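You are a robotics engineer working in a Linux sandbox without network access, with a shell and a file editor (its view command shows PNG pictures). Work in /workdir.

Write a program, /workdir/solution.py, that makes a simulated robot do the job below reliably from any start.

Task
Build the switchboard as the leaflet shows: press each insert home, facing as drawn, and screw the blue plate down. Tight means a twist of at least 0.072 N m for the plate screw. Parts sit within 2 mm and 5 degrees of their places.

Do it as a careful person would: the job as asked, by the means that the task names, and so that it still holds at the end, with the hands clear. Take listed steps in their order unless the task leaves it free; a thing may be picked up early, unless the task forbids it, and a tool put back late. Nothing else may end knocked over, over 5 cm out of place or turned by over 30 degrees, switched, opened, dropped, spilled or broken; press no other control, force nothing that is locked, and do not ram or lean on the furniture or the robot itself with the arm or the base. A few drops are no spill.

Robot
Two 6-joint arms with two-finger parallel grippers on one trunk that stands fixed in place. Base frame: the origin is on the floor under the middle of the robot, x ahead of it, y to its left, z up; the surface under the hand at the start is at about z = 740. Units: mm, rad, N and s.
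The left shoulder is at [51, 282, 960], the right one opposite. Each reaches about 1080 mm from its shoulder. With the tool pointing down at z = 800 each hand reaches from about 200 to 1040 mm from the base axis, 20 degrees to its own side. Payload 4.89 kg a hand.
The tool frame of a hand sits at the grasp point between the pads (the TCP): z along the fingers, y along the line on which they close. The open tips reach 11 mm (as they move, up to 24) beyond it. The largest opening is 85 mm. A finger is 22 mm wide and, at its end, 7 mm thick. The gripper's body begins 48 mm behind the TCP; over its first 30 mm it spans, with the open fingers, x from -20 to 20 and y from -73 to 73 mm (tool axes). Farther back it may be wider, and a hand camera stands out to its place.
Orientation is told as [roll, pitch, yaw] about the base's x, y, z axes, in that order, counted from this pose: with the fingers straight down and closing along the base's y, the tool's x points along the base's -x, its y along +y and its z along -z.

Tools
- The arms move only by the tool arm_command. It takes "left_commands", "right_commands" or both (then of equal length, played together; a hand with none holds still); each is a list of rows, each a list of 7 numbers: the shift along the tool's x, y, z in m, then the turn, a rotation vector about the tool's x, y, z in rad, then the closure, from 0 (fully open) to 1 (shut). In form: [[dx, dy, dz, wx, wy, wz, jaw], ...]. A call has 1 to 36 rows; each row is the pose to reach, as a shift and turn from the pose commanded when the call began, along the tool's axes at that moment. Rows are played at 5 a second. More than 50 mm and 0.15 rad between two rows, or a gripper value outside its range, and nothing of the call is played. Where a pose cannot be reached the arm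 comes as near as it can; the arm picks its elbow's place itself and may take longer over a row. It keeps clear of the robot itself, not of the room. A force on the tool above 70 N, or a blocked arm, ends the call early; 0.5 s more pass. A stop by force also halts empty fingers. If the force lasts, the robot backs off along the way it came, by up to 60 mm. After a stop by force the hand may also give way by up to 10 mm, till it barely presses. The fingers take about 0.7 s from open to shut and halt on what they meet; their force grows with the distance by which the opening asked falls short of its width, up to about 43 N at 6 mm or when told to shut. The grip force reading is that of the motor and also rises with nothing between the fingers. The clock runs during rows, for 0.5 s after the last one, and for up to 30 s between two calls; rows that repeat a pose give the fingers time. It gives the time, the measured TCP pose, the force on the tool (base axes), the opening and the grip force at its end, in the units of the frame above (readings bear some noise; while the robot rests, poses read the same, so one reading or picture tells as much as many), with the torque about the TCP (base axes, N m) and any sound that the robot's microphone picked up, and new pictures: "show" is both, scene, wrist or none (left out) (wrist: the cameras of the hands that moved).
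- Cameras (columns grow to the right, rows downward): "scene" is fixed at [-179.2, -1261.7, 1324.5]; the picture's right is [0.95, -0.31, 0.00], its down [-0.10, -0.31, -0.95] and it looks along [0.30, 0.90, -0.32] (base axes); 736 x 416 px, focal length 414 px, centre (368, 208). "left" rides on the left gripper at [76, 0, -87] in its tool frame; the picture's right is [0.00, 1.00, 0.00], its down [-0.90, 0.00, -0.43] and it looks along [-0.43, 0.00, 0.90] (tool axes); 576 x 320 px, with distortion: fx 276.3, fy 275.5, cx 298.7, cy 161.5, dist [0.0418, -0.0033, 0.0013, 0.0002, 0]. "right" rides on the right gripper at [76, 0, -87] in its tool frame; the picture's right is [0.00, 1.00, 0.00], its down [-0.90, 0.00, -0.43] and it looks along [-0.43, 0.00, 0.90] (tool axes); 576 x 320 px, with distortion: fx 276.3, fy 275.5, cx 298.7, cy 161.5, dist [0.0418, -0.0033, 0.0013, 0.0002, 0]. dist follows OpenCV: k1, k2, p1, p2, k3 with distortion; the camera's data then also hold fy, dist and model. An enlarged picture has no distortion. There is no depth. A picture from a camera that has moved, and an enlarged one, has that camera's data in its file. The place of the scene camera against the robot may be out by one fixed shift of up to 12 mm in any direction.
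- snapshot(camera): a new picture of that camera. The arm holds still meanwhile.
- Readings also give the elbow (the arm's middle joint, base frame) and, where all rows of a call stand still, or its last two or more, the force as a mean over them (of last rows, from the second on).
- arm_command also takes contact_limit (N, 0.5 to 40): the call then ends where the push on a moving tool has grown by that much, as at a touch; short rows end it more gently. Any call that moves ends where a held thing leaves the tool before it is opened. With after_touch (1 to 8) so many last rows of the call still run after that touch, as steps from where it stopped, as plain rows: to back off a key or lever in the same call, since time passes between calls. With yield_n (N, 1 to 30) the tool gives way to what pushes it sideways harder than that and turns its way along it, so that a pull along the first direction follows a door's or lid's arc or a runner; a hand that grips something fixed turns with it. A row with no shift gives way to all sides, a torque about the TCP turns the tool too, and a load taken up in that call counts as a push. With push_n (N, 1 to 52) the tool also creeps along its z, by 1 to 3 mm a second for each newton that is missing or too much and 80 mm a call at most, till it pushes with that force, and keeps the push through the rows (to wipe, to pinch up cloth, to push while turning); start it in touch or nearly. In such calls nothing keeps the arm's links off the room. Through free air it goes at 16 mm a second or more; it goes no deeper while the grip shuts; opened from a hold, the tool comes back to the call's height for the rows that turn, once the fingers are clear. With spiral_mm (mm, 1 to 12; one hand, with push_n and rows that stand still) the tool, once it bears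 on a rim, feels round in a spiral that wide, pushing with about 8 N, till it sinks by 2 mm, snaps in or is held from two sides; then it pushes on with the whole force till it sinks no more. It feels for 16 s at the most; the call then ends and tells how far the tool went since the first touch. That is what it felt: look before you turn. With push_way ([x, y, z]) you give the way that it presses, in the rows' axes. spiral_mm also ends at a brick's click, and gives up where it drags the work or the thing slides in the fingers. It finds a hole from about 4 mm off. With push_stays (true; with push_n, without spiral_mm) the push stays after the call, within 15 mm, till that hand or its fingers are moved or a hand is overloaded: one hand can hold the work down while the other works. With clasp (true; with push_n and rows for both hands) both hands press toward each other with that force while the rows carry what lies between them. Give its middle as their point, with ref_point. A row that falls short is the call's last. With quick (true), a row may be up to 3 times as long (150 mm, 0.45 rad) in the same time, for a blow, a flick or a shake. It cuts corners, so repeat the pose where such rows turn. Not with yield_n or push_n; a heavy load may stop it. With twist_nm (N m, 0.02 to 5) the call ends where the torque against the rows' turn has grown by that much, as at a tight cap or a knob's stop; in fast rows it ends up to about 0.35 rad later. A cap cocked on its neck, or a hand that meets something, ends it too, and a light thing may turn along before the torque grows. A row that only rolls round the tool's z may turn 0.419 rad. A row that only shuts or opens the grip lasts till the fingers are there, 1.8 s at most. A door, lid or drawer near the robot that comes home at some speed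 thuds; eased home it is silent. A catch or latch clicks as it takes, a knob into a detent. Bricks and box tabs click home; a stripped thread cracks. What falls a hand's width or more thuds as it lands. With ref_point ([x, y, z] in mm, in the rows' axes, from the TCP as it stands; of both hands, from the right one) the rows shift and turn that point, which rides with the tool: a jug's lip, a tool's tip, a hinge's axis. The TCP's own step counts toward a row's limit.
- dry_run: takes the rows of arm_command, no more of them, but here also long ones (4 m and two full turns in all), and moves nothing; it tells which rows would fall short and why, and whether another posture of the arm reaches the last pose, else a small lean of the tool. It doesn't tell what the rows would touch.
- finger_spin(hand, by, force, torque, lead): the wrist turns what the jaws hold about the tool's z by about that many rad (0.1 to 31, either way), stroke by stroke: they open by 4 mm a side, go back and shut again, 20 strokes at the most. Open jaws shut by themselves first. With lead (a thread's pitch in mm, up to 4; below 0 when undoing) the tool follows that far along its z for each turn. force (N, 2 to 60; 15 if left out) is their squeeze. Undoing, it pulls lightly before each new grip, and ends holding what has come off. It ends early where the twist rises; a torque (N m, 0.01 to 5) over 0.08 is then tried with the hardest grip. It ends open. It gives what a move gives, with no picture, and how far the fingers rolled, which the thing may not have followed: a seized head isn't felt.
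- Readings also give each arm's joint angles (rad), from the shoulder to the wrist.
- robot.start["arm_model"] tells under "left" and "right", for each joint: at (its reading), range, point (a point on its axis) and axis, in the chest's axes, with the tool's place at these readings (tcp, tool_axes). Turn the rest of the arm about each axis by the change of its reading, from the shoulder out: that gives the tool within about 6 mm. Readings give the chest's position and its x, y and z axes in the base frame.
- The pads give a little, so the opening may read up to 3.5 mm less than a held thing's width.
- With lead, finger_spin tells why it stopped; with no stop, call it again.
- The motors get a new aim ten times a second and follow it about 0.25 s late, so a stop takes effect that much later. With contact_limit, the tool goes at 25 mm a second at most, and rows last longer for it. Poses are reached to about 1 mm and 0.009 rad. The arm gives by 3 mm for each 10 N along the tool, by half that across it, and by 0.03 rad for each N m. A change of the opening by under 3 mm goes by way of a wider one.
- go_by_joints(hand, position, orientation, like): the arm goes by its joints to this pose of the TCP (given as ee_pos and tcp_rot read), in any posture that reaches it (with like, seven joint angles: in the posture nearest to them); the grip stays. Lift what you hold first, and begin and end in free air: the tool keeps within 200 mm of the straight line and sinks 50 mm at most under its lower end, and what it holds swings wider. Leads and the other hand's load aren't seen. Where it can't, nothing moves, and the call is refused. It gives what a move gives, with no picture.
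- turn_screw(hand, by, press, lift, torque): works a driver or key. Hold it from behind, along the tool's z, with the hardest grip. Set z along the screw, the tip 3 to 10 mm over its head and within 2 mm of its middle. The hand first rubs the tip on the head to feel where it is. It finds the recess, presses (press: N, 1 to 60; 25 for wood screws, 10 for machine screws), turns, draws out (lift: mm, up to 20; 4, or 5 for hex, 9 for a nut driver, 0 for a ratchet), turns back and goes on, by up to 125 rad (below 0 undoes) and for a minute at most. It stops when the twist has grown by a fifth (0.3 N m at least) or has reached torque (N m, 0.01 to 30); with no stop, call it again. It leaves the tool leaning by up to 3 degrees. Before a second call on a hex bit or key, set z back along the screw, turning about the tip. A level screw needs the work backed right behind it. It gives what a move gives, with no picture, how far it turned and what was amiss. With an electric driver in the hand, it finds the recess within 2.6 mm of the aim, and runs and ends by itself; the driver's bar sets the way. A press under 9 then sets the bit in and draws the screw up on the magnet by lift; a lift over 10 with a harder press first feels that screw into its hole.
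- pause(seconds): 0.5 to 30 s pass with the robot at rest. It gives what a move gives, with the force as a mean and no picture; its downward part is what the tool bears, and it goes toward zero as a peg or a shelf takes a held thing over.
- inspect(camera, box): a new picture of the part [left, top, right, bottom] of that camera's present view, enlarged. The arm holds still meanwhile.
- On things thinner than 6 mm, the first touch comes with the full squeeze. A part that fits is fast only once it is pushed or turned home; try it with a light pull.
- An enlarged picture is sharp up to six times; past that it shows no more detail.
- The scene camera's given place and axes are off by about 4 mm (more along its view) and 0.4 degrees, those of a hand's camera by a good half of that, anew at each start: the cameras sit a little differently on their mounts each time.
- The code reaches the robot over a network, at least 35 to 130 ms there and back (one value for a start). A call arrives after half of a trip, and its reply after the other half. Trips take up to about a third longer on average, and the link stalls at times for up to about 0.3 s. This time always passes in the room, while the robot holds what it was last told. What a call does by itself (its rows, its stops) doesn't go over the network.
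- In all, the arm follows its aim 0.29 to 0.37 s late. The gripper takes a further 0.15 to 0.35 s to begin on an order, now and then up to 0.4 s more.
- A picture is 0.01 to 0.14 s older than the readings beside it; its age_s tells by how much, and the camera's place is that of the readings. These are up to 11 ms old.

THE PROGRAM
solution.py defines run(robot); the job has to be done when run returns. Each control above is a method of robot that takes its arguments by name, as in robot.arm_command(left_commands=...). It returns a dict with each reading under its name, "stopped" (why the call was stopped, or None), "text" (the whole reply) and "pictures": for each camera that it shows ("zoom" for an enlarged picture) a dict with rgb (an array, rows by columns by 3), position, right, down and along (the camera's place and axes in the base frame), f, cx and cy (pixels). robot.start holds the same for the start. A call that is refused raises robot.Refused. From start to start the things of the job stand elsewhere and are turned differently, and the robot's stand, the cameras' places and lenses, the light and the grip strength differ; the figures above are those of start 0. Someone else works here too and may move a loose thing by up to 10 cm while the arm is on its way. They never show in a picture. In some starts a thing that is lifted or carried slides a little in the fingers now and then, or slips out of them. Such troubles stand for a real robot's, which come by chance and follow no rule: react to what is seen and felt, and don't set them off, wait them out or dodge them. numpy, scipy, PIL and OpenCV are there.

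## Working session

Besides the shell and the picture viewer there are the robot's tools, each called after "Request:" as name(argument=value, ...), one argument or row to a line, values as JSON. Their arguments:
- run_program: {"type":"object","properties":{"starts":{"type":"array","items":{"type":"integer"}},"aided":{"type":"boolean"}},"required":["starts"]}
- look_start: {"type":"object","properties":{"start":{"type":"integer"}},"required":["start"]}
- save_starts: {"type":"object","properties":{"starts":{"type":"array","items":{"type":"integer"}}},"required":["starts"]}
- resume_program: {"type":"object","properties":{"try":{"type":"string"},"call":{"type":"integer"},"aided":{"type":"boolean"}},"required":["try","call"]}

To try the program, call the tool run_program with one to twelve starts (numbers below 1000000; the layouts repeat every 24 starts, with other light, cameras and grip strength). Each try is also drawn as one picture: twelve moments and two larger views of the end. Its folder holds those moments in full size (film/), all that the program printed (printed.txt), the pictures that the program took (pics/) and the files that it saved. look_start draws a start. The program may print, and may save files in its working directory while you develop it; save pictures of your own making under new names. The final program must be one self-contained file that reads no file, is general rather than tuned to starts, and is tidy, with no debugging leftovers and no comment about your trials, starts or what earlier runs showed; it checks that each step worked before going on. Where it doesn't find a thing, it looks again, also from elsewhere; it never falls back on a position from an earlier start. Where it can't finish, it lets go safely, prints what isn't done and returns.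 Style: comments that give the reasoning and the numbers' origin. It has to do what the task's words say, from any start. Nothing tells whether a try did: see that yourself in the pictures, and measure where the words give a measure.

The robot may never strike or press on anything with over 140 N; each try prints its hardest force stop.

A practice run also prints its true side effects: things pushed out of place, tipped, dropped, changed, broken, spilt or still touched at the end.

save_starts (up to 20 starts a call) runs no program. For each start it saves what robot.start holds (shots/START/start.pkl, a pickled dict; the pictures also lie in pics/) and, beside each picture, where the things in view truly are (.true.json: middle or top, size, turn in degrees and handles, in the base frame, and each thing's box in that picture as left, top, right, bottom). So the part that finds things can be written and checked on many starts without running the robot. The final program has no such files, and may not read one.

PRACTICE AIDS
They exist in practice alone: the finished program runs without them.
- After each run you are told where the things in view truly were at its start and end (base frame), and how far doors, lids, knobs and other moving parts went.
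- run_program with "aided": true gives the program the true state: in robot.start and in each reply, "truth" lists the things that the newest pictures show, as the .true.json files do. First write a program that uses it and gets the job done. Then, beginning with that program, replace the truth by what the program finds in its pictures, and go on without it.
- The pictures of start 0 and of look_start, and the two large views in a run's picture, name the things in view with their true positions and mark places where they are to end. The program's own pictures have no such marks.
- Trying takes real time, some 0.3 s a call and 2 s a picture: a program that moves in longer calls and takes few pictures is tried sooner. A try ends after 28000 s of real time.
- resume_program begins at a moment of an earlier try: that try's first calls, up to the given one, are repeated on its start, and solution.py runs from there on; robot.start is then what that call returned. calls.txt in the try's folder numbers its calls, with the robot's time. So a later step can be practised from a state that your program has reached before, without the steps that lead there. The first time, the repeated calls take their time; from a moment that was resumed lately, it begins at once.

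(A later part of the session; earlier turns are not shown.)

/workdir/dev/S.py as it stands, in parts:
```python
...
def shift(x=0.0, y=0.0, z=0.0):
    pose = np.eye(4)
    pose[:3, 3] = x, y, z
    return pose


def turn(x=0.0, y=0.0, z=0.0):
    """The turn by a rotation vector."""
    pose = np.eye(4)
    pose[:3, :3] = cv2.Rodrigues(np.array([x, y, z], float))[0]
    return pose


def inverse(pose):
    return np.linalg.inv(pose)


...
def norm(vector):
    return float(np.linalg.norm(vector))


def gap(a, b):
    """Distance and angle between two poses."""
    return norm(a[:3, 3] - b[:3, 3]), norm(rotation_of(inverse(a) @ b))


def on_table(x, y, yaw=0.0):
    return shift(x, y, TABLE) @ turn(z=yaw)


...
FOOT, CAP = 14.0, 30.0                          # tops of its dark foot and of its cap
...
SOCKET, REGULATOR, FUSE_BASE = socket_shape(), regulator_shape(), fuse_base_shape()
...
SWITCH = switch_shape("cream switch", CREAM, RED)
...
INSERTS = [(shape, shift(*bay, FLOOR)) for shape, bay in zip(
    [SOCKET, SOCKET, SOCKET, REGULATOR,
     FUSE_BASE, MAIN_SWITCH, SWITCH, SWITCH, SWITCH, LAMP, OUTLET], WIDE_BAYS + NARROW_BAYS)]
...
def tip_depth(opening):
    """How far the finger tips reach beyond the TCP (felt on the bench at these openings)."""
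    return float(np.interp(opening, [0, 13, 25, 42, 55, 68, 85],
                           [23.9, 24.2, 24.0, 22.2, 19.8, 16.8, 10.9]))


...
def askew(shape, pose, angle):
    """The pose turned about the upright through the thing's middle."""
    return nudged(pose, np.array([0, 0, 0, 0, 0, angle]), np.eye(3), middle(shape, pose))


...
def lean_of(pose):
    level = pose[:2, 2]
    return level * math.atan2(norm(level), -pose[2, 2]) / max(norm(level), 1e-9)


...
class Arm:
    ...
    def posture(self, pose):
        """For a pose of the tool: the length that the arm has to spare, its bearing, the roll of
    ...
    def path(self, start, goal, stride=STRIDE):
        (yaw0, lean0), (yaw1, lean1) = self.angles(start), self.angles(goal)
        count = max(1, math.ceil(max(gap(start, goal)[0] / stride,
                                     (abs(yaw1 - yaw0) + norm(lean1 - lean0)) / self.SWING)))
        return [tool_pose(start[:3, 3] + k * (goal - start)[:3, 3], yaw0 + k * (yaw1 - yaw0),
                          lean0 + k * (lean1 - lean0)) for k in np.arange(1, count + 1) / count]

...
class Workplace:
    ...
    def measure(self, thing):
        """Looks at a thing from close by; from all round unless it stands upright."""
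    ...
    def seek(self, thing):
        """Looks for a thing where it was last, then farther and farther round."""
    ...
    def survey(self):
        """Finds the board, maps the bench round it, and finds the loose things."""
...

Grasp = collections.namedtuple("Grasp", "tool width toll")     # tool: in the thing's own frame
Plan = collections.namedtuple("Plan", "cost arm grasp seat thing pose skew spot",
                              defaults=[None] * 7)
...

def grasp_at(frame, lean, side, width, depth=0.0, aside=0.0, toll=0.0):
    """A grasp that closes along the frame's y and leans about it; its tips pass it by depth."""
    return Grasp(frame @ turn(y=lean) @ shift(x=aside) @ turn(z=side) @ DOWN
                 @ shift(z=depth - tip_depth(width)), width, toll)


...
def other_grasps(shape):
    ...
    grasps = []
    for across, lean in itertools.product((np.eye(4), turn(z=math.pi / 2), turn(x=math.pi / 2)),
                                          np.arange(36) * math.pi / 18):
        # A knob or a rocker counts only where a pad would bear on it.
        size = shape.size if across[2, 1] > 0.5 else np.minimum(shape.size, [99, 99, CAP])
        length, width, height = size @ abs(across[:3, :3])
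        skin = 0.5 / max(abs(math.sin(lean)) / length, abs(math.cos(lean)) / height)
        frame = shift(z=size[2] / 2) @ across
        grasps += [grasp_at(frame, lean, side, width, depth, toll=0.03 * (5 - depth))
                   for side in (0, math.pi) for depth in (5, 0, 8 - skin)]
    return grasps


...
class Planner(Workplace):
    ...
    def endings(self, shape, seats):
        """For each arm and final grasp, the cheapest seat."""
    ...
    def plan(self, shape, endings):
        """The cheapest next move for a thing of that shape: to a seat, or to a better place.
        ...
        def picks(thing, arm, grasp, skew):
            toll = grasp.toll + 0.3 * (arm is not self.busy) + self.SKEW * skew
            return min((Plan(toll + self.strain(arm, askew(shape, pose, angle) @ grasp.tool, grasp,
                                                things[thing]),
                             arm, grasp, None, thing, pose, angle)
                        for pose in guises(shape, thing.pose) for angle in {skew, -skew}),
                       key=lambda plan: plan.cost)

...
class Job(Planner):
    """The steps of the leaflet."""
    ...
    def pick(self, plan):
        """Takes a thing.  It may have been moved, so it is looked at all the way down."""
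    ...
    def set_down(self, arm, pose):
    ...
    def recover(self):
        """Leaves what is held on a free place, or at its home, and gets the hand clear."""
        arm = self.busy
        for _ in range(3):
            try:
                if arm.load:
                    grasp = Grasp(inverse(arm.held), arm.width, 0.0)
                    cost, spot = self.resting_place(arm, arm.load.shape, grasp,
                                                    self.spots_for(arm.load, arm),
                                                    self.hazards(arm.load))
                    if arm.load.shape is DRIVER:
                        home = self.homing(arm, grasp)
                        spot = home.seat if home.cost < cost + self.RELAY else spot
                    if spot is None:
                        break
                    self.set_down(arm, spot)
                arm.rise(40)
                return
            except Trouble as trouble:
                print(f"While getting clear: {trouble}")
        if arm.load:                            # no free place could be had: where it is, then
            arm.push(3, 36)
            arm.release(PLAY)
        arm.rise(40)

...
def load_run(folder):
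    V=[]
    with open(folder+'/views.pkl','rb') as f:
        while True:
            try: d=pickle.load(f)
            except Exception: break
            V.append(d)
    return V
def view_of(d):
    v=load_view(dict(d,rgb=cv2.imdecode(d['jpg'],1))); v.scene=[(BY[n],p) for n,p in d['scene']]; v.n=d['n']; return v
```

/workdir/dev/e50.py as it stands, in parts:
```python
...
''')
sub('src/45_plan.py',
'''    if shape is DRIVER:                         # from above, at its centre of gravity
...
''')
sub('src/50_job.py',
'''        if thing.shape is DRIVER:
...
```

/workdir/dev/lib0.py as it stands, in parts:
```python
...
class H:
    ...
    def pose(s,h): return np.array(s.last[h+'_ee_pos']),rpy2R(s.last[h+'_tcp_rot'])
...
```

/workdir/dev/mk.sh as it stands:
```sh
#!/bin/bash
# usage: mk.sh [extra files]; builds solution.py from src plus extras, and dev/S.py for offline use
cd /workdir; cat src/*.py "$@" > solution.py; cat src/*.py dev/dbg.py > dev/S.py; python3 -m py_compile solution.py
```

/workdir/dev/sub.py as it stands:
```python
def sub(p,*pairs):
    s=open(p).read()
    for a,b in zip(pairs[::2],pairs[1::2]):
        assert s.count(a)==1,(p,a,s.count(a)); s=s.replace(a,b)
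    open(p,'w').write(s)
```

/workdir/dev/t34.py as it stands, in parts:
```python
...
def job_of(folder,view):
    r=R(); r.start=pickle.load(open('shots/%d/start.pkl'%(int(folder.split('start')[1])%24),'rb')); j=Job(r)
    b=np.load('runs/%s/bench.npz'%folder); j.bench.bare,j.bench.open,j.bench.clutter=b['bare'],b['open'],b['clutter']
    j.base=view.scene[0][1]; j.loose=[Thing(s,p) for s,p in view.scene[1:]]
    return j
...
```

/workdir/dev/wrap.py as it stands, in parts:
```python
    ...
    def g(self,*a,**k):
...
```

View /tmp/v.png

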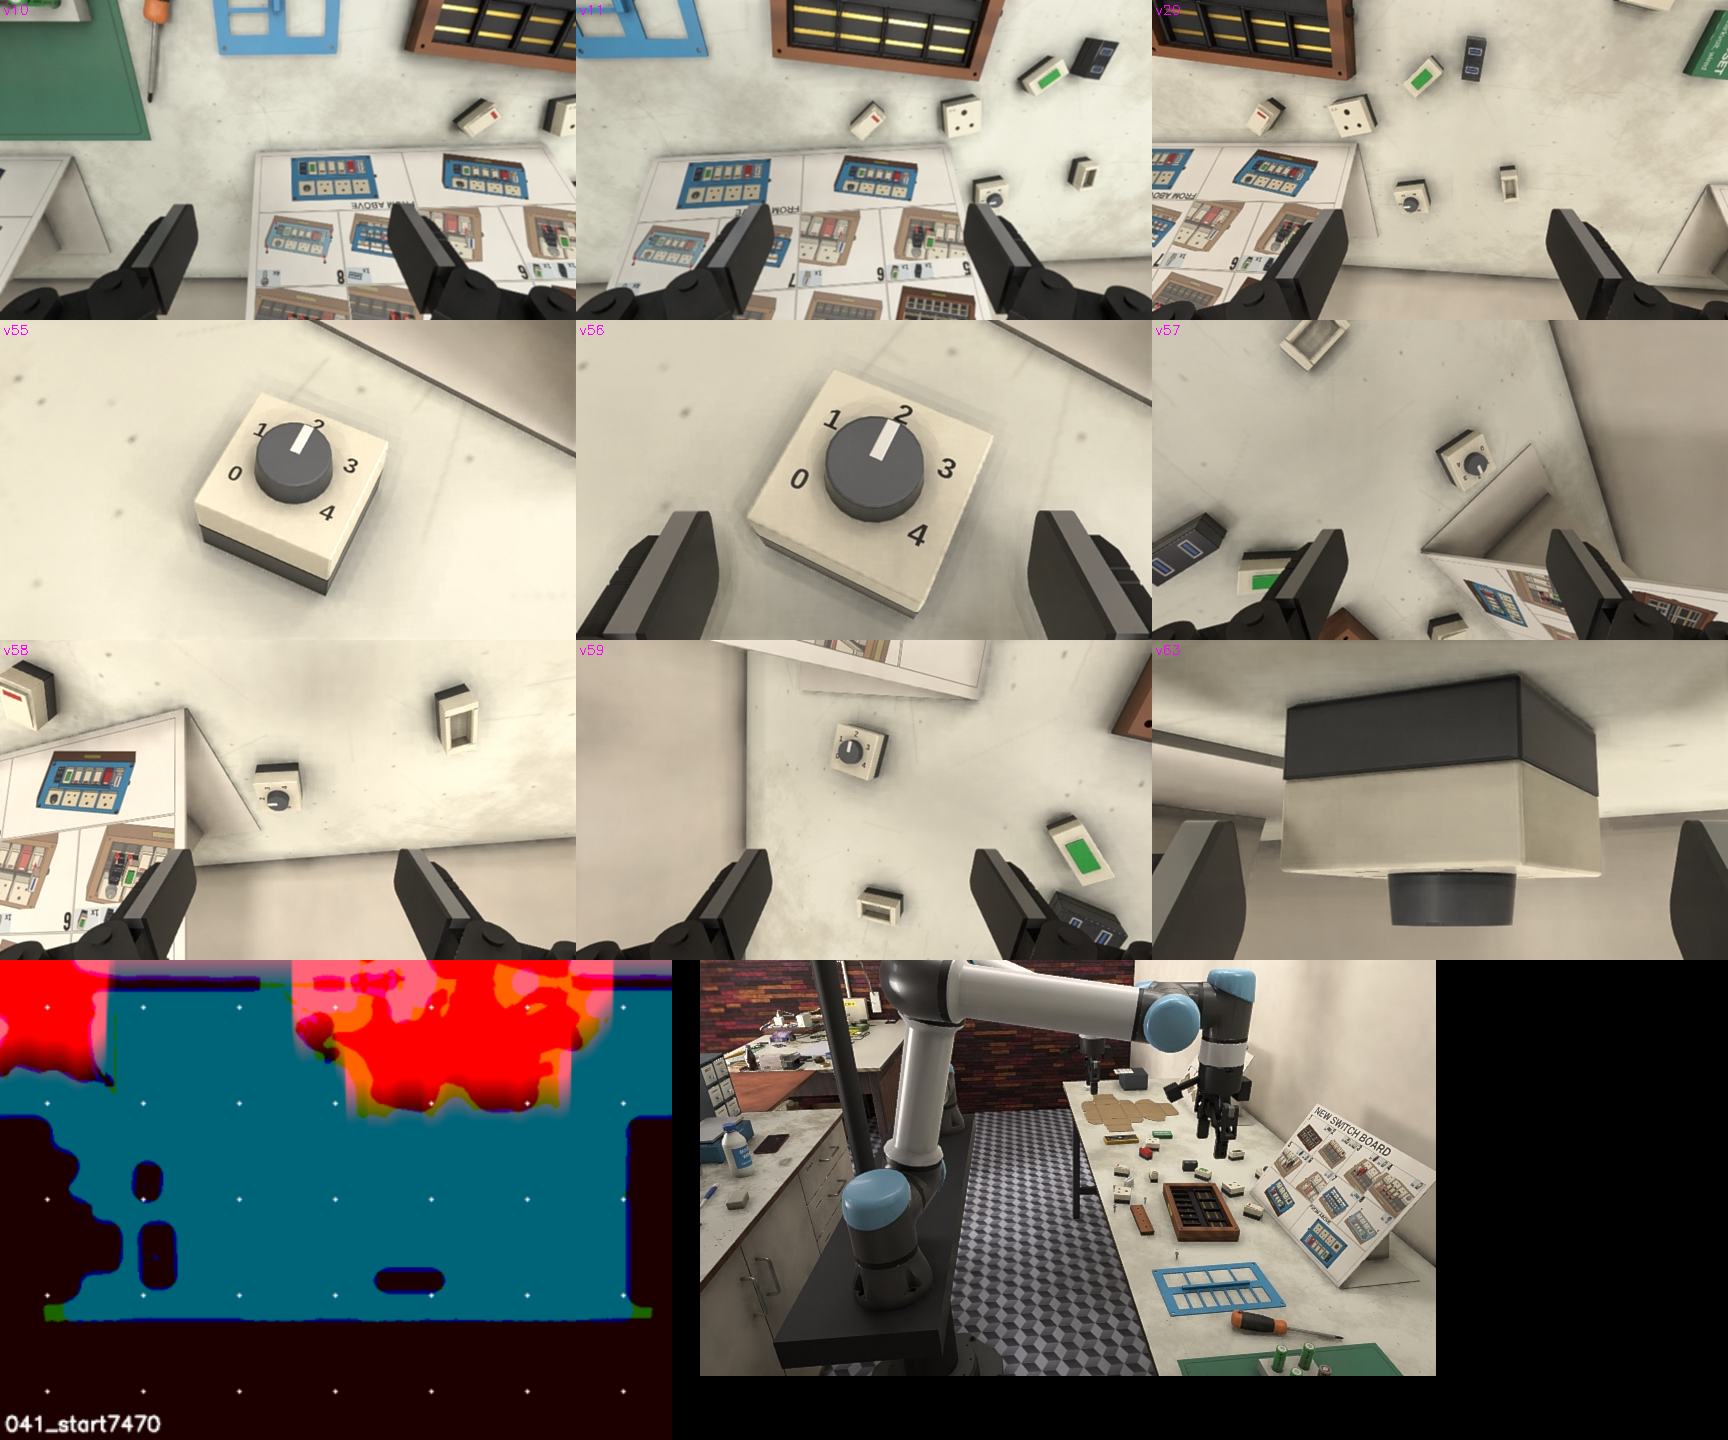

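```bash
cd /workdir && grep -n "Grasp(" src/*.py dev/*.py | grep -v "^dev/S.py"; python3 dev/t32.py > /tmp/plans_old.txt; python3 - <<'E'
import sys; sys.path.insert(0,'dev')
from sub import sub
sub('src/45_plan.py',
'''Grasp = collections.namedtuple("Grasp", "tool width toll")     # tool: in the thing's own frame
''','''# tool: in the thing's own frame; slack: how far askew the fingers may safely come in.
Grasp = collections.namedtuple("Grasp", "tool width toll slack", defaults=[0.0, math.inf])
''',
'''depth=0.0, aside=0.0, toll=0.0):''','''depth=0.0, aside=0.0, **traits):''',
'''tip_depth(width)), width, toll)''','''tip_depth(width)), width, **traits)''',
'''        grasps += [grasp_at(frame, lean, side, width, depth, toll=0.03 * (5 - depth))
                   for side in (0, math.pi) for depth in (5, 0, 8 - skin)]
    return grasps
''','''        # Askew, the pads must still pass both near edges by 4 mm, or they squeeze it away.
        grasps += [grasp_at(frame, lean, side, width, depth, toll=0.03 * (5 - depth),
                            slack=min(2 * (skin + depth - 4), length / 2) / width)
                   for side in (0, math.pi) for depth in (5, 0, 8 - skin)]
    # At the edge of reach, with a corner toward the arm, it is taken by two opposite edges.
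    diagonal = math.atan2(*shape.size[:2])
    return grasps + [grasp_at(shift(z=FOOT) @ turn(z=angle), lean, side, norm(shape.size[:2]),
                              toll=3.5, slack=0.0)
                     for angle in (diagonal, -diagonal) for side in (0, math.pi)
                     for lean in (-1.0, -0.85, -0.7, 0.7, 0.85, 1.0)]
''',
'''            toll = grasp.toll + 0.3 * (arm is not self.busy) + self.SKEW * skew
''','''            toll = (grasp.toll + 0.3 * (arm is not self.busy)
                    + self.SKEW * (skew + 3 * max(0, skew - grasp.slack)))
''')
sub('src/50_job.py','Grasp(inverse(arm.held), arm.width, 0.0)','Grasp(inverse(arm.held), arm.width)')
E
dev/mk.sh dev/wrap.py; python3 dev/t32.py > /tmp/plans_new.txt; diff <(sed 's/ [0-9]*s \[/ [/' /tmp/plans_old.txt) <(sed 's/ [0-9]*s \[/ [/' /tmp/plans_new.txt); grep -o "[a-z ]*([0-9 -]*) [lr] [a-z]* c[0-9.]* l[0-9.]* sk0.[1-4][^|]*" /tmp/plans_new.txt
cat > /tmp/t.py <<'E'
import sys; sys.path.insert(0,'dev')
from S import *
from t34 import job_of
V=load_run('runs/041_start7470'); v=view_of(V[55]); j=job_of('041_start7470',v)
th=[t for t in j.loose if t.shape is REGULATOR][0]; x,y=th.pose[:2,3]
for yaw in range(-169,-79,10):
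    th.pose=on_table(x,y,math.radians(yaw))
    try: p=j.plan(REGULATOR,j.endings(REGULATOR,[INSERTS[3][1]]))
    except Trouble as e: print(yaw,e); continue
    t=askew(REGULATOR,p.pose,p.skew)@p.grasp.tool
    print(yaw,'%.1f'%p.cost,p.arm.side,p.skew,'w%.0f toll %.2f slack %.2f'%p.grasp[1:],lean_of(t).round(2),'spare %.1f'%p.arm.posture(t)[0],'camz %.0f'%(t@p.arm.mount)[2,3])
E
python3 /tmp/t.py
```

```text
src/45_plan.py:22:    return Grasp(frame @ turn(y=lean) @ shift(x=aside) @ turn(z=side) @ DOWN
src/50_job.py:151:                    grasp = Grasp(inverse(arm.held), arm.width, 0.0)
dev/old50.py:128:                    grasp = Grasp(inverse(arm.held), arm.width, 0.0)
7c7
< 6 base 784 -143 ['lr', 'r', 'lr', 'lr'] socket(922 -38) r relay c3.7 l0.17 sk0.00 toll0.00 sp26 | regulator(1056 34) l relay c10.6 l0.87 sk-0.15 toll0.61 sp11 | fuse base(1023 180) l relay c4.0 l0.35 sk0.00 toll0.00 sp10 | Sr0.1/l0.0 | Sr0.1/l0.0 | Sr0.1/l0.0 | Sr0.0/l0.0
---
> 6 base 784 -143 ['lr', 'r', 'lr', 'lr'] socket(922 -38) r relay c3.7 l0.17 sk0.00 toll0.00 sp26 | regulator(1056 34) l relay c10.4 l0.85 sk0.00 toll3.50 sp11 | fuse base(1023 180) l relay c4.0 l0.35 sk0.00 toll0.00 sp10 | Sr0.1/l0.0 | Sr0.1/l0.0 | Sr0.1/l0.0 | Sr0.0/l0.0
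21c21
< 20 base 905 -203 ['r', 'r', 'lr', 'r'] socket(934 162) l relay c3.3 l0.00 sk0.00 toll0.00 sp14 | socket(966 91) l relay c3.4 l0.20 sk0.00 toll0.00 sp9 | socket(1055 96) l relay c5.5 l0.70 sk0.00 toll0.00 sp21 | regulator(973 14) l relay c4.7 l0.52 sk0.00 toll0.00 sp13 | cream switch(808 272) l relay c2.9 l0.00 sk0.00 toll0.00 sp163 | pilot lamp(859 191) l relay c2.5 l0.00 sk0.00 toll0.00 sp94 | fuse bridge(1055 -50) r relay c12.8 l0.87 sk0.30 toll0.47 sp18 | Sr0.8/l0.4 | Sr0.1/l0.0 | Sr0.0/l0.0 | Sr0.8/l0.4
---
> 20 base 905 -203 ['r', 'r', 'lr', 'r'] socket(934 162) l relay c3.3 l0.00 sk0.00 toll0.00 sp14 | socket(966 91) l relay c3.4 l0.20 sk0.00 toll0.00 sp9 | socket(1055 96) l relay c5.5 l0.70 sk0.00 toll0.00 sp21 | regulator(973 14) l relay c4.7 l0.52 sk0.00 toll0.00 sp13 | cream switch(808 272) l relay c2.9 l0.00 sk0.00 toll0.00 sp163 | pilot lamp(859 191) l relay c2.5 l0.00 sk0.00 toll0.00 sp94 | fuse bridge(1055 -50) r relay c10.0 l0.85 sk0.00 toll3.50 sp9 | Sr0.8/l0.4 | Sr0.1/l0.0 | Sr0.0/l0.0 | Sr0.8/l0.4
-169 10.5 left 0.0 w63 toll 3.50 slack 0.00 [ 0.7  -0.48] spare 11.8 camz 881
-159 16.3 left 0.45 w45 toll 0.15 slack 0.50 [ 0.64 -0.6 ] spare 9.0 camz 884
-149 10.7 left 0.15 w45 toll 0.61 slack 0.18 [ 0.56 -0.67] spare 11.6 camz 893
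-139 7.7 left 0.0 w45 toll 0.61 slack 0.18 [ 0.57 -0.66] spare 13.6 camz 893
-129 7.1 left 0.0 w45 toll 0.00 slack 0.50 [ 0.68 -0.55] spare 8.8 camz 880
-119 6.7 left 0.0 w45 toll 0.50 slack 0.18 [ 0.61 -0.34] spare 11.0 camz 798
-109 7.5 left 0.0 w45 toll 0.50 slack 0.18 [ 0.66 -0.23] spare 11.4 camz 798
-99 11.1 left -0.15 w45 toll 0.50 slack 0.18 [ 0.67 -0.21] spare 11.0 camz 798
-89 11.1 left 0.0 w63 toll 3.50 slack 0.00 [ 0.72 -0.69] spare 7.6 camz 875
```

```bash
cd /workdir && cat > dev/dh.py <<'E'


# ---- dev: far picks and diagonal grasps
def build(self):
    global other_grasps, final_grasps
    self.survey()
    seats = dict(INSERTS)
    things = sorted((t for t in self.loose if t.shape in seats and t.known), key=lambda t: -min(norm((t.pose[:3, 3] - a.foot)[:2]) for a in self.arms))
    og, fg = other_grasps, final_grasps
    for k, thing in enumerate([things[0]] + [next(t for t in things[1:] if t.shape is s) for s in (SOCKET, SWITCH, FUSE_BASE)]):
        E = self.endings(thing.shape, [seats[thing.shape]])
        if k:
            other_grasps = lambda s: [g._replace(toll=-9) for g in og(s) if g.slack == 0]
            self.RELAY = -5
        for _ in range(3):
            try:
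                if not thing.known: self.seek(thing)
                p = self.plan(thing.shape, E); thing = p.thing
                self.pick(p); w = p.arm.opening
                self.set_down(p.arm, p.spot)
                at = thing.pose; g = self.measure(thing)
                print('Done %s w%.0f/%.0f sk%.2f off %.0f %.2f g%.2f' % (thing.shape.name, w, p.grasp.width, p.skew, *gap(at, thing.pose), g))
                break
            except Trouble as e:
                print('The', thing.shape.name, e); self.mishaps.append(self.busy.pose); self.recover()
Job.build = build
E
dev/mk.sh dev/dh.py dev/wrap.py
```

```text
(no output)
```

Request:
run_program(
  starts=[7470,78,102,20,44,68],
)

```text
start 7470: the program ran to its end; ended at 399 s after 168 calls; force stops 0; side effects: none; picture: runs/043_start7470/film.png
truly, at the start (base frame, mm): wooden switchboard base middle [784.0, -143.0, 757.0], turned -97.0 degrees; blue face plate middle [726.0, -431.0, 746.0], turned 1.0 degrees; three pin socket middle [602.0, -39.0, 755.0], turned -106.0 degrees; three pin socket middle [922.0, -38.0, 755.0], turned 102.0 degrees; three pin socket middle [774.0, 293.0, 755.0], turned 167.0 degrees; iron regulator middle [1056.0, 34.0, 759.0], turned -169.0 degrees; fuse base middle [1023.0, 180.0, 755.0], turned 100.0 degrees; red main switch middle [733.0, 225.0, 757.0], turned 24.0 degrees; cream switch middle [927.0, -165.0, 757.0], turned 46.0 degrees; cream switch middle [631.0, 109.0, 757.0], turned 67.0 degrees; cream switch middle [720.0, 72.0, 757.0], turned 173.0 degrees; green pilot lamp middle [869.0, 60.0, 756.0], turned 42.0 degrees; black charging outlet middle [848.0, 120.0, 755.0], turned -97.0 degrees; white fuse bridge middle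 [637.0, 39.0, 752.0], turned -47.0 degrees; plate screw middle [568.0, -102.0, 750.0], turned 6.0 degrees; plate screw middle [589.0, 10.0, 750.0], turned 94.0 degrees
truly, at the end (base frame, mm): wooden switchboard base middle [784.0, -143.0, 757.0], turned -97.0 degrees; blue face plate middle [726.0, -431.0, 746.0], turned 1.0 degrees; three pin socket middle [602.0, -39.0, 755.0], turned -106.0 degrees; three pin socket middle [922.0, -38.0, 755.0], turned 102.0 degrees; three pin socket middle [782.0, 40.0, 755.0], turned -180.0 degrees; iron regulator middle [621.0, 241.0, 759.0], turned 30.0 degrees; fuse base middle [900.0, 200.0, 755.0], turned 150.0 degrees; red main switch middle [733.0, 225.0, 757.0], turned 24.0 degrees; cream switch middle [927.0, -165.0, 757.0], turned 46.0 degrees; cream switch middle [621.0, 120.0, 757.0], turned 0.0 degrees; cream switch middle [720.0, 72.0, 757.0], turned 173.0 degrees; green pilot lamp middle [869.0, 60.0, 756.0], turned 42.0 degrees; black charging outlet middle [848.0, 120.0, 755.0], turned -97.0 degrees; white fuse bridge middle [637.0, 39.0, 752.0], turned -47.0 degrees; plate screw middle [568.0, -102.0, 750.0], turned 6.0 degrees; plate screw middle [589.0, 10.0, 750.0], turned 94.0 degrees
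367s real, 46s cpu, 113 calls, 57 views
Done regulator w64/63 sk0.00 off 1 0.00 g0.85
Done socket w63/63 sk0.00 off 0 0.00 g0.95
Done cream switch w50/50 sk0.00 off 0 0.01 g0.82
Done fuse base w50/50 sk0.00 off 1 0.01 g0.88

start 78: the program ran to its end; ended at 470 s after 202 calls; force stops 0; side effects: none; picture: runs/043_start78/film.png
truly, at the start (base frame, mm): wooden switchboard base middle [784.0, -143.0, 757.0], turned -97.0 degrees; blue face plate middle [726.0, -431.0, 746.0], turned 1.0 degrees; three pin socket middle [602.0, -39.0, 755.0], turned -106.0 degrees; three pin socket middle [922.0, -38.0, 755.0], turned 102.0 degrees; three pin socket middle [774.0, 293.0, 755.0], turned 167.0 degrees; iron regulator middle [1056.0, 34.0, 759.0], turned -169.0 degrees; fuse base middle [1023.0, 180.0, 755.0], turned 100.0 degrees; red main switch middle [733.0, 225.0, 757.0], turned 24.0 degrees; cream switch middle [927.0, -165.0, 757.0], turned 46.0 degrees; cream switch middle [631.0, 109.0, 757.0], turned 67.0 degrees; cream switch middle [720.0, 72.0, 757.0], turned 173.0 degrees; green pilot lamp middle [869.0, 60.0, 756.0], turned 42.0 degrees; black charging outlet middle [848.0, 120.0, 755.0], turned -97.0 degrees; white fuse bridge middle [637.0, 39.0, 752.0], turned -47.0 degrees; plate screw middle [568.0, -102.0, 750.0], turned 6.0 degrees; plate screw middle [589.0, 10.0, 750.0], turned 94.0 degrees
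truly, at the end (base frame, mm): wooden switchboard base middle [784.0, -143.0, 757.0], turned -97.0 degrees; blue face plate middle [726.0, -431.0, 746.0], turned 1.0 degrees; three pin socket middle [602.0, -39.0, 755.0], turned -106.0 degrees; three pin socket middle [922.0, -38.0, 755.0], turned 102.0 degrees; three pin socket middle [780.0, 40.0, 755.0], turned -180.0 degrees; iron regulator middle [618.0, 201.0, 759.0], turned 29.0 degrees; fuse base middle [900.0, 200.0, 755.0], turned 148.0 degrees; red main switch middle [733.0, 225.0, 757.0], turned 24.0 degrees; cream switch middle [927.0, -165.0, 757.0], turned 46.0 degrees; cream switch middle [659.0, 118.0, 757.0], turned 0.0 degrees; cream switch middle [732.0, 151.0, 757.0], turned 173.0 degrees; green pilot lamp middle [869.0, 60.0, 756.0], turned 42.0 degrees; black charging outlet middle [848.0, 120.0, 755.0], turned -97.0 degrees; white fuse bridge middle [637.0, 39.0, 752.0], turned -47.0 degrees; plate screw middle [568.0, -102.0, 750.0], turned 6.0 degrees; plate screw middle [589.0, 10.0, 750.0], turned 94.0 degrees
402s real, 47s cpu, 135 calls, 69 views
Done regulator w64/63 sk0.00 off 3 0.01 g0.87
Done socket w64/63 sk0.00 off 1 0.00 g0.89
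Done cream switch w50/50 sk0.00 off 3 0.00 g0.86
Done fuse base w50/50 sk0.00 off 1 0.02 g0.92

start 102: the program ran to its end; ended at 392 s after 178 calls; force stops 0; side effects: none; picture: runs/043_start102/film.png
truly, at the start (base frame, mm): wooden switchboard base middle [784.0, -143.0, 757.0], turned -97.0 degrees; blue face plate middle [726.0, -431.0, 746.0], turned 1.0 degrees; three pin socket middle [602.0, -39.0, 755.0], turned -106.0 degrees; three pin socket middle [922.0, -38.0, 755.0], turned 102.0 degrees; three pin socket middle [774.0, 293.0, 755.0], turned 167.0 degrees; iron regulator middle [1056.0, 34.0, 759.0], turned -169.0 degrees; fuse base middle [1023.0, 180.0, 755.0], turned 100.0 degrees; red main switch middle [733.0, 225.0, 757.0], turned 24.0 degrees; cream switch middle [927.0, -165.0, 757.0], turned 46.0 degrees; cream switch middle [631.0, 109.0, 757.0], turned 67.0 degrees; cream switch middle [720.0, 72.0, 757.0], turned 173.0 degrees; green pilot lamp middle [869.0, 60.0, 756.0], turned 42.0 degrees; black charging outlet middle [848.0, 120.0, 755.0], turned -97.0 degrees; white fuse bridge middle [637.0, 39.0, 752.0], turned -47.0 degrees; plate screw middle [568.0, -102.0, 750.0], turned 6.0 degrees; plate screw middle [589.0, 10.0, 750.0], turned 94.0 degrees
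truly, at the end (base frame, mm): wooden switchboard base middle [784.0, -143.0, 757.0], turned -97.0 degrees; blue face plate middle [726.0, -431.0, 746.0], turned 1.0 degrees; three pin socket middle [684.0, -15.0, 755.0], turned -102.0 degrees; three pin socket middle [922.0, -38.0, 755.0], turned 102.0 degrees; three pin socket middle [782.0, 37.0, 755.0], turned 180.0 degrees; iron regulator middle [619.0, 200.0, 759.0], turned 29.0 degrees; fuse base middle [901.0, 201.0, 755.0], turned 150.0 degrees; red main switch middle [733.0, 225.0, 757.0], turned 24.0 degrees; cream switch middle [927.0, -165.0, 757.0], turned 46.0 degrees; cream switch middle [659.0, 118.0, 757.0], turned 0.0 degrees; cream switch middle [720.0, 72.0, 757.0], turned 173.0 degrees; green pilot lamp middle [869.0, 60.0, 756.0], turned 42.0 degrees; black charging outlet middle [848.0, 120.0, 755.0], turned -97.0 degrees; white fuse bridge middle [637.0, 39.0, 752.0], turned -47.0 degrees; plate screw middle [568.0, -102.0, 750.0], turned 6.0 degrees; plate screw middle [589.0, 10.0, 750.0], turned 94.0 degrees
357s real, 45s cpu, 123 calls, 57 views
Done regulator w64/63 sk0.00 off 2 0.02 g0.80
Done socket w64/63 sk0.00 off 1 0.00 g0.73
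Done cream switch w50/50 sk0.00 off 2 0.00 g0.78
Done fuse base w50/50 sk0.00 off 1 0.01 g0.63

start 20: the program ran to its end; ended at 439 s after 185 calls; force stops 0; side effects: none; picture: runs/043_start20/film.png
truly, at the start (base frame, mm): wooden switchboard base middle [905.0, -203.0, 757.0], turned -162.0 degrees; blue face plate middle [907.0, -429.0, 746.0], turned -4.0 degrees; three pin socket middle [1055.0, 96.0, 755.0], turned -19.0 degrees; three pin socket middle [966.0, 91.0, 755.0], turned -180.0 degrees; three pin socket middle [934.0, 162.0, 755.0], turned -94.0 degrees; iron regulator middle [973.0, 14.0, 759.0], turned 16.0 degrees; fuse base middle [791.0, 199.0, 755.0], turned -109.0 degrees; red main switch middle [794.0, 46.0, 757.0], turned -30.0 degrees; cream switch middle [876.0, -37.0, 757.0], turned -95.0 degrees; cream switch middle [787.0, -44.0, 757.0], turned -171.0 degrees; cream switch middle [808.0, 272.0, 757.0], turned 152.0 degrees; green pilot lamp middle [859.0, 191.0, 756.0], turned 66.0 degrees; black charging outlet middle [726.0, 263.0, 755.0], turned -154.0 degrees; white fuse bridge middle [1055.0, -50.0, 752.0], turned 71.0 degrees; plate screw middle [911.0, 84.0, 750.0], turned -25.0 degrees; plate screw middle [739.0, 22.0, 750.0], turned -168.0 degrees
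truly, at the end (base frame, mm): wooden switchboard base middle [905.0, -203.0, 757.0], turned -162.0 degrees; blue face plate middle [907.0, -429.0, 746.0], turned -4.0 degrees; three pin socket middle [1055.0, 96.0, 755.0], turned -19.0 degrees; three pin socket middle [738.0, 118.0, 755.0], turned 60.0 degrees; three pin socket middle [934.0, 162.0, 755.0], turned -94.0 degrees; iron regulator middle [973.0, 14.0, 759.0], turned 16.0 degrees; fuse base middle [700.0, -40.0, 755.0], turned 180.0 degrees; red main switch middle [794.0, 46.0, 757.0], turned -30.0 degrees; cream switch middle [859.0, -40.0, 757.0], turned -31.0 degrees; cream switch middle [787.0, -44.0, 757.0], turned -171.0 degrees; cream switch middle [808.0, 272.0, 757.0], turned 152.0 degrees; green pilot lamp middle [859.0, 191.0, 756.0], turned 66.0 degrees; black charging outlet middle [726.0, 263.0, 755.0], turned -154.0 degrees; white fuse bridge middle [740.0, -281.0, 752.0], turned -120.0 degrees; plate screw middle [911.0, 84.0, 750.0], turned -25.0 degrees; plate screw middle [739.0, 22.0, 750.0], turned -168.0 degrees
402s real, 46s cpu, 130 calls, 57 views
Done fuse bridge w35/35 sk0.00 off 1 0.00 g0.78
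Done socket w64/63 sk0.00 off 1 0.00 g0.87
Done cream switch w50/50 sk0.00 off 0 0.01 g0.90
Done fuse base w50/50 sk0.00 off 1 0.00 g0.83

start 44: the program ran to its end; ended at 430 s after 187 calls; force stops 0; side effects: none; picture: runs/043_start44/film.png
truly, at the start (base frame, mm): wooden switchboard base middle [905.0, -203.0, 757.0], turned -162.0 degrees; blue face plate middle [907.0, -429.0, 746.0], turned -4.0 degrees; three pin socket middle [1055.0, 96.0, 755.0], turned -19.0 degrees; three pin socket middle [966.0, 91.0, 755.0], turned -180.0 degrees; three pin socket middle [935.0, 162.0, 755.0], turned -94.0 degrees; iron regulator middle [973.0, 13.0, 759.0], turned 16.0 degrees; fuse base middle [791.0, 199.0, 755.0], turned -110.0 degrees; red main switch middle [794.0, 46.0, 757.0], turned -30.0 degrees; cream switch middle [876.0, -37.0, 757.0], turned -95.0 degrees; cream switch middle [787.0, -45.0, 757.0], turned -171.0 degrees; cream switch middle [808.0, 271.0, 757.0], turned 152.0 degrees; green pilot lamp middle [859.0, 191.0, 756.0], turned 66.0 degrees; black charging outlet middle [726.0, 263.0, 755.0], turned -154.0 degrees; white fuse bridge middle [1055.0, -51.0, 752.0], turned 71.0 degrees; plate screw middle [911.0, 84.0, 750.0], turned -25.0 degrees; plate screw middle [739.0, 22.0, 750.0], turned -168.0 degrees
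truly, at the end (base frame, mm): wooden switchboard base middle [905.0, -203.0, 757.0], turned -162.0 degrees; blue face plate middle [907.0, -429.0, 746.0], turned -4.0 degrees; three pin socket middle [1055.0, 96.0, 755.0], turned -19.0 degrees; three pin socket middle [741.0, 120.0, 755.0], turned 60.0 degrees; three pin socket middle [935.0, 162.0, 755.0], turned -94.0 degrees; iron regulator middle [973.0, 13.0, 759.0], turned 16.0 degrees; fuse base middle [861.0, 0.0, 755.0], turned -150.0 degrees; red main switch middle [794.0, 46.0, 757.0], turned -30.0 degrees; cream switch middle [787.0, -45.0, 757.0], turned -171.0 degrees; cream switch middle [808.0, 271.0, 757.0], turned 152.0 degrees; green pilot lamp middle [859.0, 191.0, 756.0], turned 66.0 degrees; black charging outlet middle [726.0, 263.0, 755.0], turned -154.0 degrees; white fuse bridge middle [740.0, -321.0, 752.0], turned 180.0 degrees; plate screw middle [911.0, 84.0, 750.0], turned -25.0 degrees; plate screw middle [739.0, 22.0, 750.0], turned -168.0 degrees; plate screw middle [744.0, -31.0, 750.0], turned -40.0 degrees
398s real, 46s cpu, 130 calls, 59 views
Done fuse bridge w35/35 sk0.00 off 1 0.00 g0.75
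Done socket w64/63 sk0.00 off 1 0.00 g0.97
Done cream switch w50/50 sk0.00 off 1 0.01 g0.93
Done fuse base w50/50 sk0.00 off 2 0.00 g0.96

start 68: the program ran to its end; ended at 424 s after 179 calls; force stops 0; side effects: none; picture: runs/043_start68/film.png
truly, at the start (base frame, mm): wooden switchboard base middle [905.0, -203.0, 757.0], turned -162.0 degrees; blue face plate middle [907.0, -429.0, 746.0], turned -4.0 degrees; three pin socket middle [1055.0, 96.0, 755.0], turned -19.0 degrees; three pin socket middle [966.0, 91.0, 755.0], turned -180.0 degrees; three pin socket middle [935.0, 162.0, 755.0], turned -94.0 degrees; iron regulator middle [973.0, 13.0, 759.0], turned 16.0 degrees; fuse base middle [791.0, 199.0, 755.0], turned -110.0 degrees; red main switch middle [794.0, 46.0, 757.0], turned -30.0 degrees; cream switch middle [876.0, -37.0, 757.0], turned -95.0 degrees; cream switch middle [787.0, -45.0, 757.0], turned -171.0 degrees; cream switch middle [808.0, 271.0, 757.0], turned 152.0 degrees; green pilot lamp middle [859.0, 191.0, 756.0], turned 66.0 degrees; black charging outlet middle [726.0, 263.0, 755.0], turned -154.0 degrees; white fuse bridge middle [1055.0, -51.0, 752.0], turned 71.0 degrees; plate screw middle [911.0, 84.0, 750.0], turned -25.0 degrees; plate screw middle [739.0, 22.0, 750.0], turned -168.0 degrees
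truly, at the end (base frame, mm): wooden switchboard base middle [905.0, -203.0, 757.0], turned -162.0 degrees; blue face plate middle [907.0, -429.0, 746.0], turned -4.0 degrees; three pin socket middle [1055.0, 96.0, 755.0], turned -19.0 degrees; three pin socket middle [742.0, 122.0, 755.0], turned 60.0 degrees; three pin socket middle [935.0, 162.0, 755.0], turned -94.0 degrees; iron regulator middle [973.0, 13.0, 759.0], turned 16.0 degrees; fuse base middle [701.0, -39.0, 755.0], turned 180.0 degrees; red main switch middle [794.0, 46.0, 757.0], turned -30.0 degrees; cream switch middle [858.0, -40.0, 757.0], turned -30.0 degrees; cream switch middle [787.0, -45.0, 757.0], turned -171.0 degrees; cream switch middle [808.0, 271.0, 757.0], turned 152.0 degrees; green pilot lamp middle [859.0, 191.0, 756.0], turned 66.0 degrees; black charging outlet middle [726.0, 263.0, 755.0], turned -154.0 degrees; white fuse bridge middle [738.0, -280.0, 752.0], turned -120.0 degrees; plate screw middle [911.0, 84.0, 750.0], turned -25.0 degrees; plate screw middle [739.0, 22.0, 750.0], turned -168.0 degrees
378s real, 47s cpu, 122 calls, 59 views
Done fuse bridge w35/35 sk0.00 off 1 0.00 g0.84
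Done socket w63/63 sk0.00 off 2 0.01 g0.96
Done cream switch w50/50 sk0.00 off 1 0.01 g0.95
Done fuse base w50/50 sk0.00 off 2 0.01 g0.90
```

```bash
cd /workdir && sed -i 's/toll=3.5, slack=0.0/toll=2.0, slack=0.0/' src/45_plan.py; show(){ n=$(grep -n "$2" runs/$1/out.txt | sed -n ${4:-1}p | cut -d: -f1); echo "== $1 $n"; sed -n $((n-$3)),$((n+1))p runs/$1/out.txt | sed 's/\[Plan.*\] ->/->/' | cut -c1-180; }; show 041_start218477 "^The screwdriver" 14;  show 038_start125 "^The screwdriver: the right" 12; show 041_start185212 "^While" 12; show 041_start480526 "^The fuse base" 7; show 041_start480526 "^The fuse base" 12 2; grep -n "^The\|^While" runs/041_start185212/out.txt runs/041_start480526/out.txt | cut -c1-120;  grep "measure screw(" runs/041_start288281/out.txt runs/041_start480526/out.txt runs/038_start136/out.txt | cut -c1-120
```

```text
== 041_start218477 561
  928      fit [v151] screwdriver (766.9 -411.2 796.8 y-119.8 t85.5) d [-1.6 -2.  -2.6] 2.8 g0.69
  928      fit [v151] screwdriver (766.8 -411.3 797.2 y-119.8 t85.7) d [ 0.8  2.2 -2.3] 1.0 g0.68
  928      fit [v151] screwdriver (766.7 -411.3 797.4 y-119.9 t85.8) d [ 0.8  2.1 -2.3] 5.0 g0.67
  928      fit [v151] screwdriver (766.7 -411.4 797.2 y-119.9 t85.7) d [ 0.7  2.1 -2.3] 3.0 g0.67
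  928   < check_driver -> True 
  931   < servo (845.5 -276.8 784.3 y-120.0 t178.1) 2 0.05 -> None [-0.4  0.   0.6]
  933   < push 3 10 -> None tq-0.01 [845.2 -276.7 772.5 y-120 l0.03] F[ 0.4 -0.3 -0.7] w33.6  
  936   < push 3 10 -> None tq-0.02 [845.1 -276.6 771.2 y-120 l0.03] F[-0.8 -0.6  2.7] w33.6  
  939   < push 3 10 -> None tq-0.01 [845.2 -276.6 771.2 y-120 l0.03] F[0.1 0.1 2.6] w33.6  
  941   < grip 41.00 -> None tq0.01 [845.1 -276.6 771.2 y-120 l0.03] F[-0.1  0.2 -0.3] w41.7  
  943  < plan screwdriver -> Plan(3.21 right screwdriver(767.3 -408.2 745.8 y-120.0 t86.6) w26 [830.6 -298.5 767.2 y60 l0.79] seat(0.0 0.0 0.0 y-0.0 t0.0)) 
  943  > pick Plan(3.21 right screwdriver(767.3 -408.2 745.8 y-120.0 t86.6) w26 [830.6 -298.5 767.2 y60 l0.79] seat(0.0 0.0 0.0 y-0.0 t0.0))
  951     rec [v152] screwdriver (768.5 -406.0 745.8 y-120.7 t86.6) d [ 2.3  1.6 -0. ] 0.7 g0.83
  956  ! pick the right arm stopped short (stopped in row 6 (right hand): the force on the tool changed by as much as was asked; the commanded pose now lies on the row's line, as f
The screwdriver: the right arm stopped short (stopped in row 6 (right hand): the force on the tool changed by as much as was asked; the commanded pose now lies on the row's line, a
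  956  > recover
== 038_start125 654
 1350      fit [v175] screwdriver (767.2 -408.9 794.7 y-120.2 t85.3) d [ 2.4  4.3 -2.2] 4.9 g0.64
 1350      fit [v175] screwdriver (765.7 -412.4 799.9 y-120.1 t87.2) d [ 0.8  1.1 -0.4] 5.0 g0.34
 1350   < check_driver -> True 
 1355   < servo (844.0 -278.4 784.5 y-119.9 t178.2) 2 0.05 -> None [ 0.1 -0.   0.2]
 1358   < push 3 10 -> None tq-0.01 [844.6 -278.4 772.4 y-120 l0.03] F[ 0.3  0.2 -1. ] w33.6  
 1360   < push 3 10 -> None tq0.01 [844.5 -278.6 771.0 y-120 l0.03] F[-0.1 -1.   2.8] w33.6  
 1363   < push 3 10 -> None tq-0.02 [844.5 -278.5 771.0 y-120 l0.03] F[-0.6 -0.6  3.4] w33.6  
 1366   < grip 41.00 -> None tq-0.01 [844.6 -278.5 771.0 y-120 l0.03] F[-0.1 -0.2  0.1] w41.4  
 1368  < plan screwdriver -> Plan(3.21 right screwdriver(769.8 -409.5 745.8 y-120.0 t86.6) w26 [833.2 -299.8 767.2 y60 l0.79] seat(0.0 0.0 0.0 y-0.0 t0.0)) 
 1368  > pick Plan(3.21 right screwdriver(769.8 -409.5 745.8 y-120.0 t86.6) w26 [833.2 -299.8 767.2 y60 l0.79] seat(0.0 0.0 0.0 y-0.0 t0.0))
 1377     rec [v176] screwdriver (771.6 -407.4 745.8 y-119.6 t86.6) d [ 1.2  2.4 -0. ] 0.4 g0.87
 1382  ! pick the right arm stopped short (stopped in row 6 (right hand): the force on the tool changed by as much as was asked; the commanded pose now lies on the row's line, as f
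The screwdriver: the right arm stopped short (stopped in row 6 (right hand): the force on the tool changed by as much as was asked; the commanded pose now lies on the row's line, a
 1382  > recover
== 041_start185212 679
 1389       fit [v191] screwdriver (397.5 200.7 800.9 y179.6 t86.8) d [ 0.2 -0.1 -0.3] 0.5 g0.75
 1389       fit [v191] screwdriver (396.0 199.0 809.5 y-179.5 t91.6) d [-1.1 -0.2 -0.3] 1.4 g0.45
 1389       fit [v191] screwdriver (398.7 200.9 796.6 y179.5 t84.3) d [ 1.1  0.  -0.1] 1.9 g0.75
 1389       fit [v191] screwdriver (396.9 200.6 800.2 y179.6 t86.5) d [ 4.6 -0.2 -0.1] 0.3 g0.45
 1389       fit [v191] screwdriver (396.0 198.6 809.2 y-179.3 t91.5) d [ 3.9 -0.2 -0.2] 1.4 g0.50
 1389       fit [v191] screwdriver (393.1 200.6 796.4 y179.6 t84.3) d [ 0.5 -0.1  0. ] 1.9 g0.11
 1389    < check_driver -> True 
 1392    < servo (527.6 200.0 779.1 y0.2 t132.5) 2 0.05 -> None [ 0.  -0.   0.3]
 1395    < push 3 10 -> None tq-0.02 [527.4 200.2 771.2 y0 l0.82] F[-0.9 -1.3  4.6] w27.1  
 1398    < push 3 10 -> None tq-0.02 [527.8 200.4 771.3 y0 l0.83] F[-1.2 -0.3  0.7] w27.1  
 1401    < grip 34.00 -> None tq-0.01 [528.0 200.3 770.0 y0 l0.83] F[-0.7  0.   0.3] w33.4  
 1402   ! set_down the right arm stopped short ()
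While getting clear: the right arm stopped short ()
 1404 < use -> Plan(3.16 right screwdriver(397.5 200.2 749.7 y-179.9 t86.4) w26 [603.7 -358.9 767.2 y-0 l0.79] seat(0.0 0.0 0.0 y-0.0 t0.0)) 
== 041_start480526 299
  622  > use fuse base  
  622   < plan fuse base -> Plan(4.74 left fuse base(1017.2 207.6 740.0 y66.9 t0.0) w22 [1009.7 210.8 777.6 y-23 l0.35] spot(740.0 120.0 740.0 y90.0 t0.0)) 
  622   > pick Plan(4.74 left fuse base(1017.2 207.6 740.0 y66.9 t0.0) w22 [1009.7 210.8 777.6 y-23 l0.35] spot(740.0 120.0 740.0 y90.0 t0.0))
  636      rec [v88] fuse base (1016.4 209.2 740.0 y66.8 t0.0) d [-0.8  1.6  0. ] 0.1 g0.37
  644       rec [v89 v90] fuse base (1017.0 208.8 740.0 y66.0 t0.0) d [-0.2  1.2 -0. ] 0.9 g0.17
  644    < measure fuse base(1017.0 208.8 740.0 y66.0 t0.0) -> 0.17 
  644   ! pick it is not where it was seen
The fuse base: it is not where it was seen; trying again.
  644   > recover
== 041_start480526 326
  660       rec [v91 v92 v93] fuse base (1026.5 205.0 745.4 y-112.3 t29.5) d [-3.6  1.2  1.8] 11.7 g0.31
  660       rec [v91 v92 v93] fuse base (1015.1 216.0 746.7 y-118.9 t22.4) d [ 1.1  0.8 -0. ] 12.2 g0.26
  660       rec [v91 v92 v93] fuse base (1018.6 205.7 721.9 y-113.6 t28.3) d [-2.5 -1.3  1.4] 2.8 g0.45
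  660    < guesses [v91 v92 v93] fuse base [1017.   208.8  740. ] -> [(1016.7 208.5 740.0 y66.4 t0.0) (1017.0 208.3 739.7 y66.4 t0.9) (1017.0 208.3 739.7 y-113.6 t0.9)] 
  676       rec [v94 v95] fuse base (1016.6 208.8 740.0 y66.5 t0.0) d [-0.1  0.3 -0. ] 0.1 g0.52
  676    < measure fuse base(1016.6 208.8 740.0 y66.5 t0.0) -> 0.52 
  676   < plan fuse base -> Plan(4.17 left fuse base(1016.6 208.8 740.0 y66.5 t0.0) w22 [1009.1 212.0 777.6 y-24 l0.35] spot(860.0 200.0 740.0 y-90.0 t0.0)) 
  676   > pick Plan(4.17 left fuse base(1016.6 208.8 740.0 y66.5 t0.0) w22 [1009.1 212.0 777.6 y-24 l0.35] spot(860.0 200.0 740.0 y-90.0 t0.0))
  680      rec [v96] fuse base (1016.4 209.2 740.0 y-113.1 t0.0) d [-0.3  0.4  0. ] 0.4 g0.44
  688       rec [v97 v98] fuse base (1016.8 208.4 740.0 y-114.7 t0.0) d [ 0.1 -0.3 -0. ] 1.2 g0.26
  688    < measure fuse base(1016.8 208.4 740.0 y-114.7 t0.0) -> 0.26 
  688   ! pick it is not where it was seen
The fuse base: it is not where it was seen; trying again.
  688   > recover
runs/041_start185212/out.txt:86:The socket: it is not between the fingers; trying again.
runs/041_start185212/out.txt:223:The main switch: it slipped out of the fingers; trying again.
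runs/041_start185212/out.txt:679:While getting clear: the right arm stopped short ()
runs/041_start185212/out.txt:708:The screwdriver: it slipped out of the fingers; trying again.
runs/041_start185212/out.txt:828:The screwdriver: it slipped out of the fingers; trying again.
runs/041_start185212/out.txt:872:The screwdriver: it is working out of the fingers; trying again.
runs/041_start185212/out.txt:910:The screwdriver: it is working out of the fingers; trying again.
runs/041_start185212/out.txt:952:The screwdriver: it is working out of the fingers; trying again.
runs/041_start185212/out.txt:1005:The screwdriver: it is working out of the fingers; trying again.
runs/041_start185212/out.txt:1200:The screwdriver: it is working out of the fingers; trying again.
runs/041_start185212/out.txt:1227:The screwdriver: it slipped out of the fingers; trying again.
runs/041_start480526/out.txt:96:The socket: it slipped out of the fingers; trying again.
runs/041_start480526/out.txt:149:The socket: it is not between the fingers; trying again.
runs/041_start480526/out.txt:201:The socket: it slipped out of the fingers; trying again.
runs/041_start480526/out.txt:299:The fuse base: it is not where it was seen; trying again.
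runs/041_start480526/out.txt:326:The fuse base: it is not where it was seen; trying again.
runs/041_start480526/out.txt:705:The screw: the fingers closed to 9 mm, not 5; trying again.
runs/041_start480526/out.txt:909:While getting clear: it slipped out of the fingers
runs/041_start480526/out.txt:941:The screwdriver: it slipped out of the fingers; trying again.
runs/041_start480526/out.txt:1184:The screwdriver: it slipped out of the fingers; trying again.
runs/041_start288281/out.txt:  164  < measure screw(777.9 199.5 740.0 y-0.0 t0.0) -> 0.66 
runs/041_start288281/out.txt:  171  < measure screw(727.6 285.8 740.0 y-0.0 t0.0) -> 0.51 
runs/041_start288281/out.txt:  179  < measure screw(699.2 42.7 740.0 y-0.0 t0.0) -> 0.61 
runs/041_start288281/out.txt:  187  < measure screw(622.1 -75.7 760.3 y-0.0 t180.0) -> 0.52 
runs/041_start288281/out.txt:  915    < measure screw(622.3 -73.7 740.0 y-0.0 t0.0) -> 0.65 
runs/041_start480526/out.txt:  162  < measure screw(805.4 132.5 740.0 y-0.0 t0.0) -> 0.86 
runs/041_start480526/out.txt:  169  < measure screw(744.9 209.1 740.0 y-0.0 t0.0) -> 0.87 
runs/041_start480526/out.txt:  189  < measure screw(940.4 158.1 740.0 y-0.0 t0.0) -> 0.75 
runs/041_start480526/out.txt:  198  < measure screw(614.6 35.7 760.3 y-0.0 t180.0) -> 0.55 
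runs/041_start480526/out.txt: 1342    < measure screw(614.0 37.6 740.0 y-0.0 t0.0) -> 0.70 
runs/038_start136/out.txt:  245  < measure screw(618.4 29.7 740.0 y-0.0 t0.0) -> 0.70 
runs/038_start136/out.txt:  254  < measure screw(635.4 -4.1 760.3 y-0.0 t180.0) -> 0.47 
runs/038_start136/out.txt:  263  < measure screw(627.3 -81.8 740.0 y-0.0 t0.0) -> 0.69 
runs/038_start136/out.txt:  271  < measure screw(715.2 -177.8 740.0 y-0.0 t0.0) -> 0.66 
runs/038_start136/out.txt: 1273    < measure screw(637.6 -2.2 740.0 y-0.0 t0.0) -> 0.73 
```

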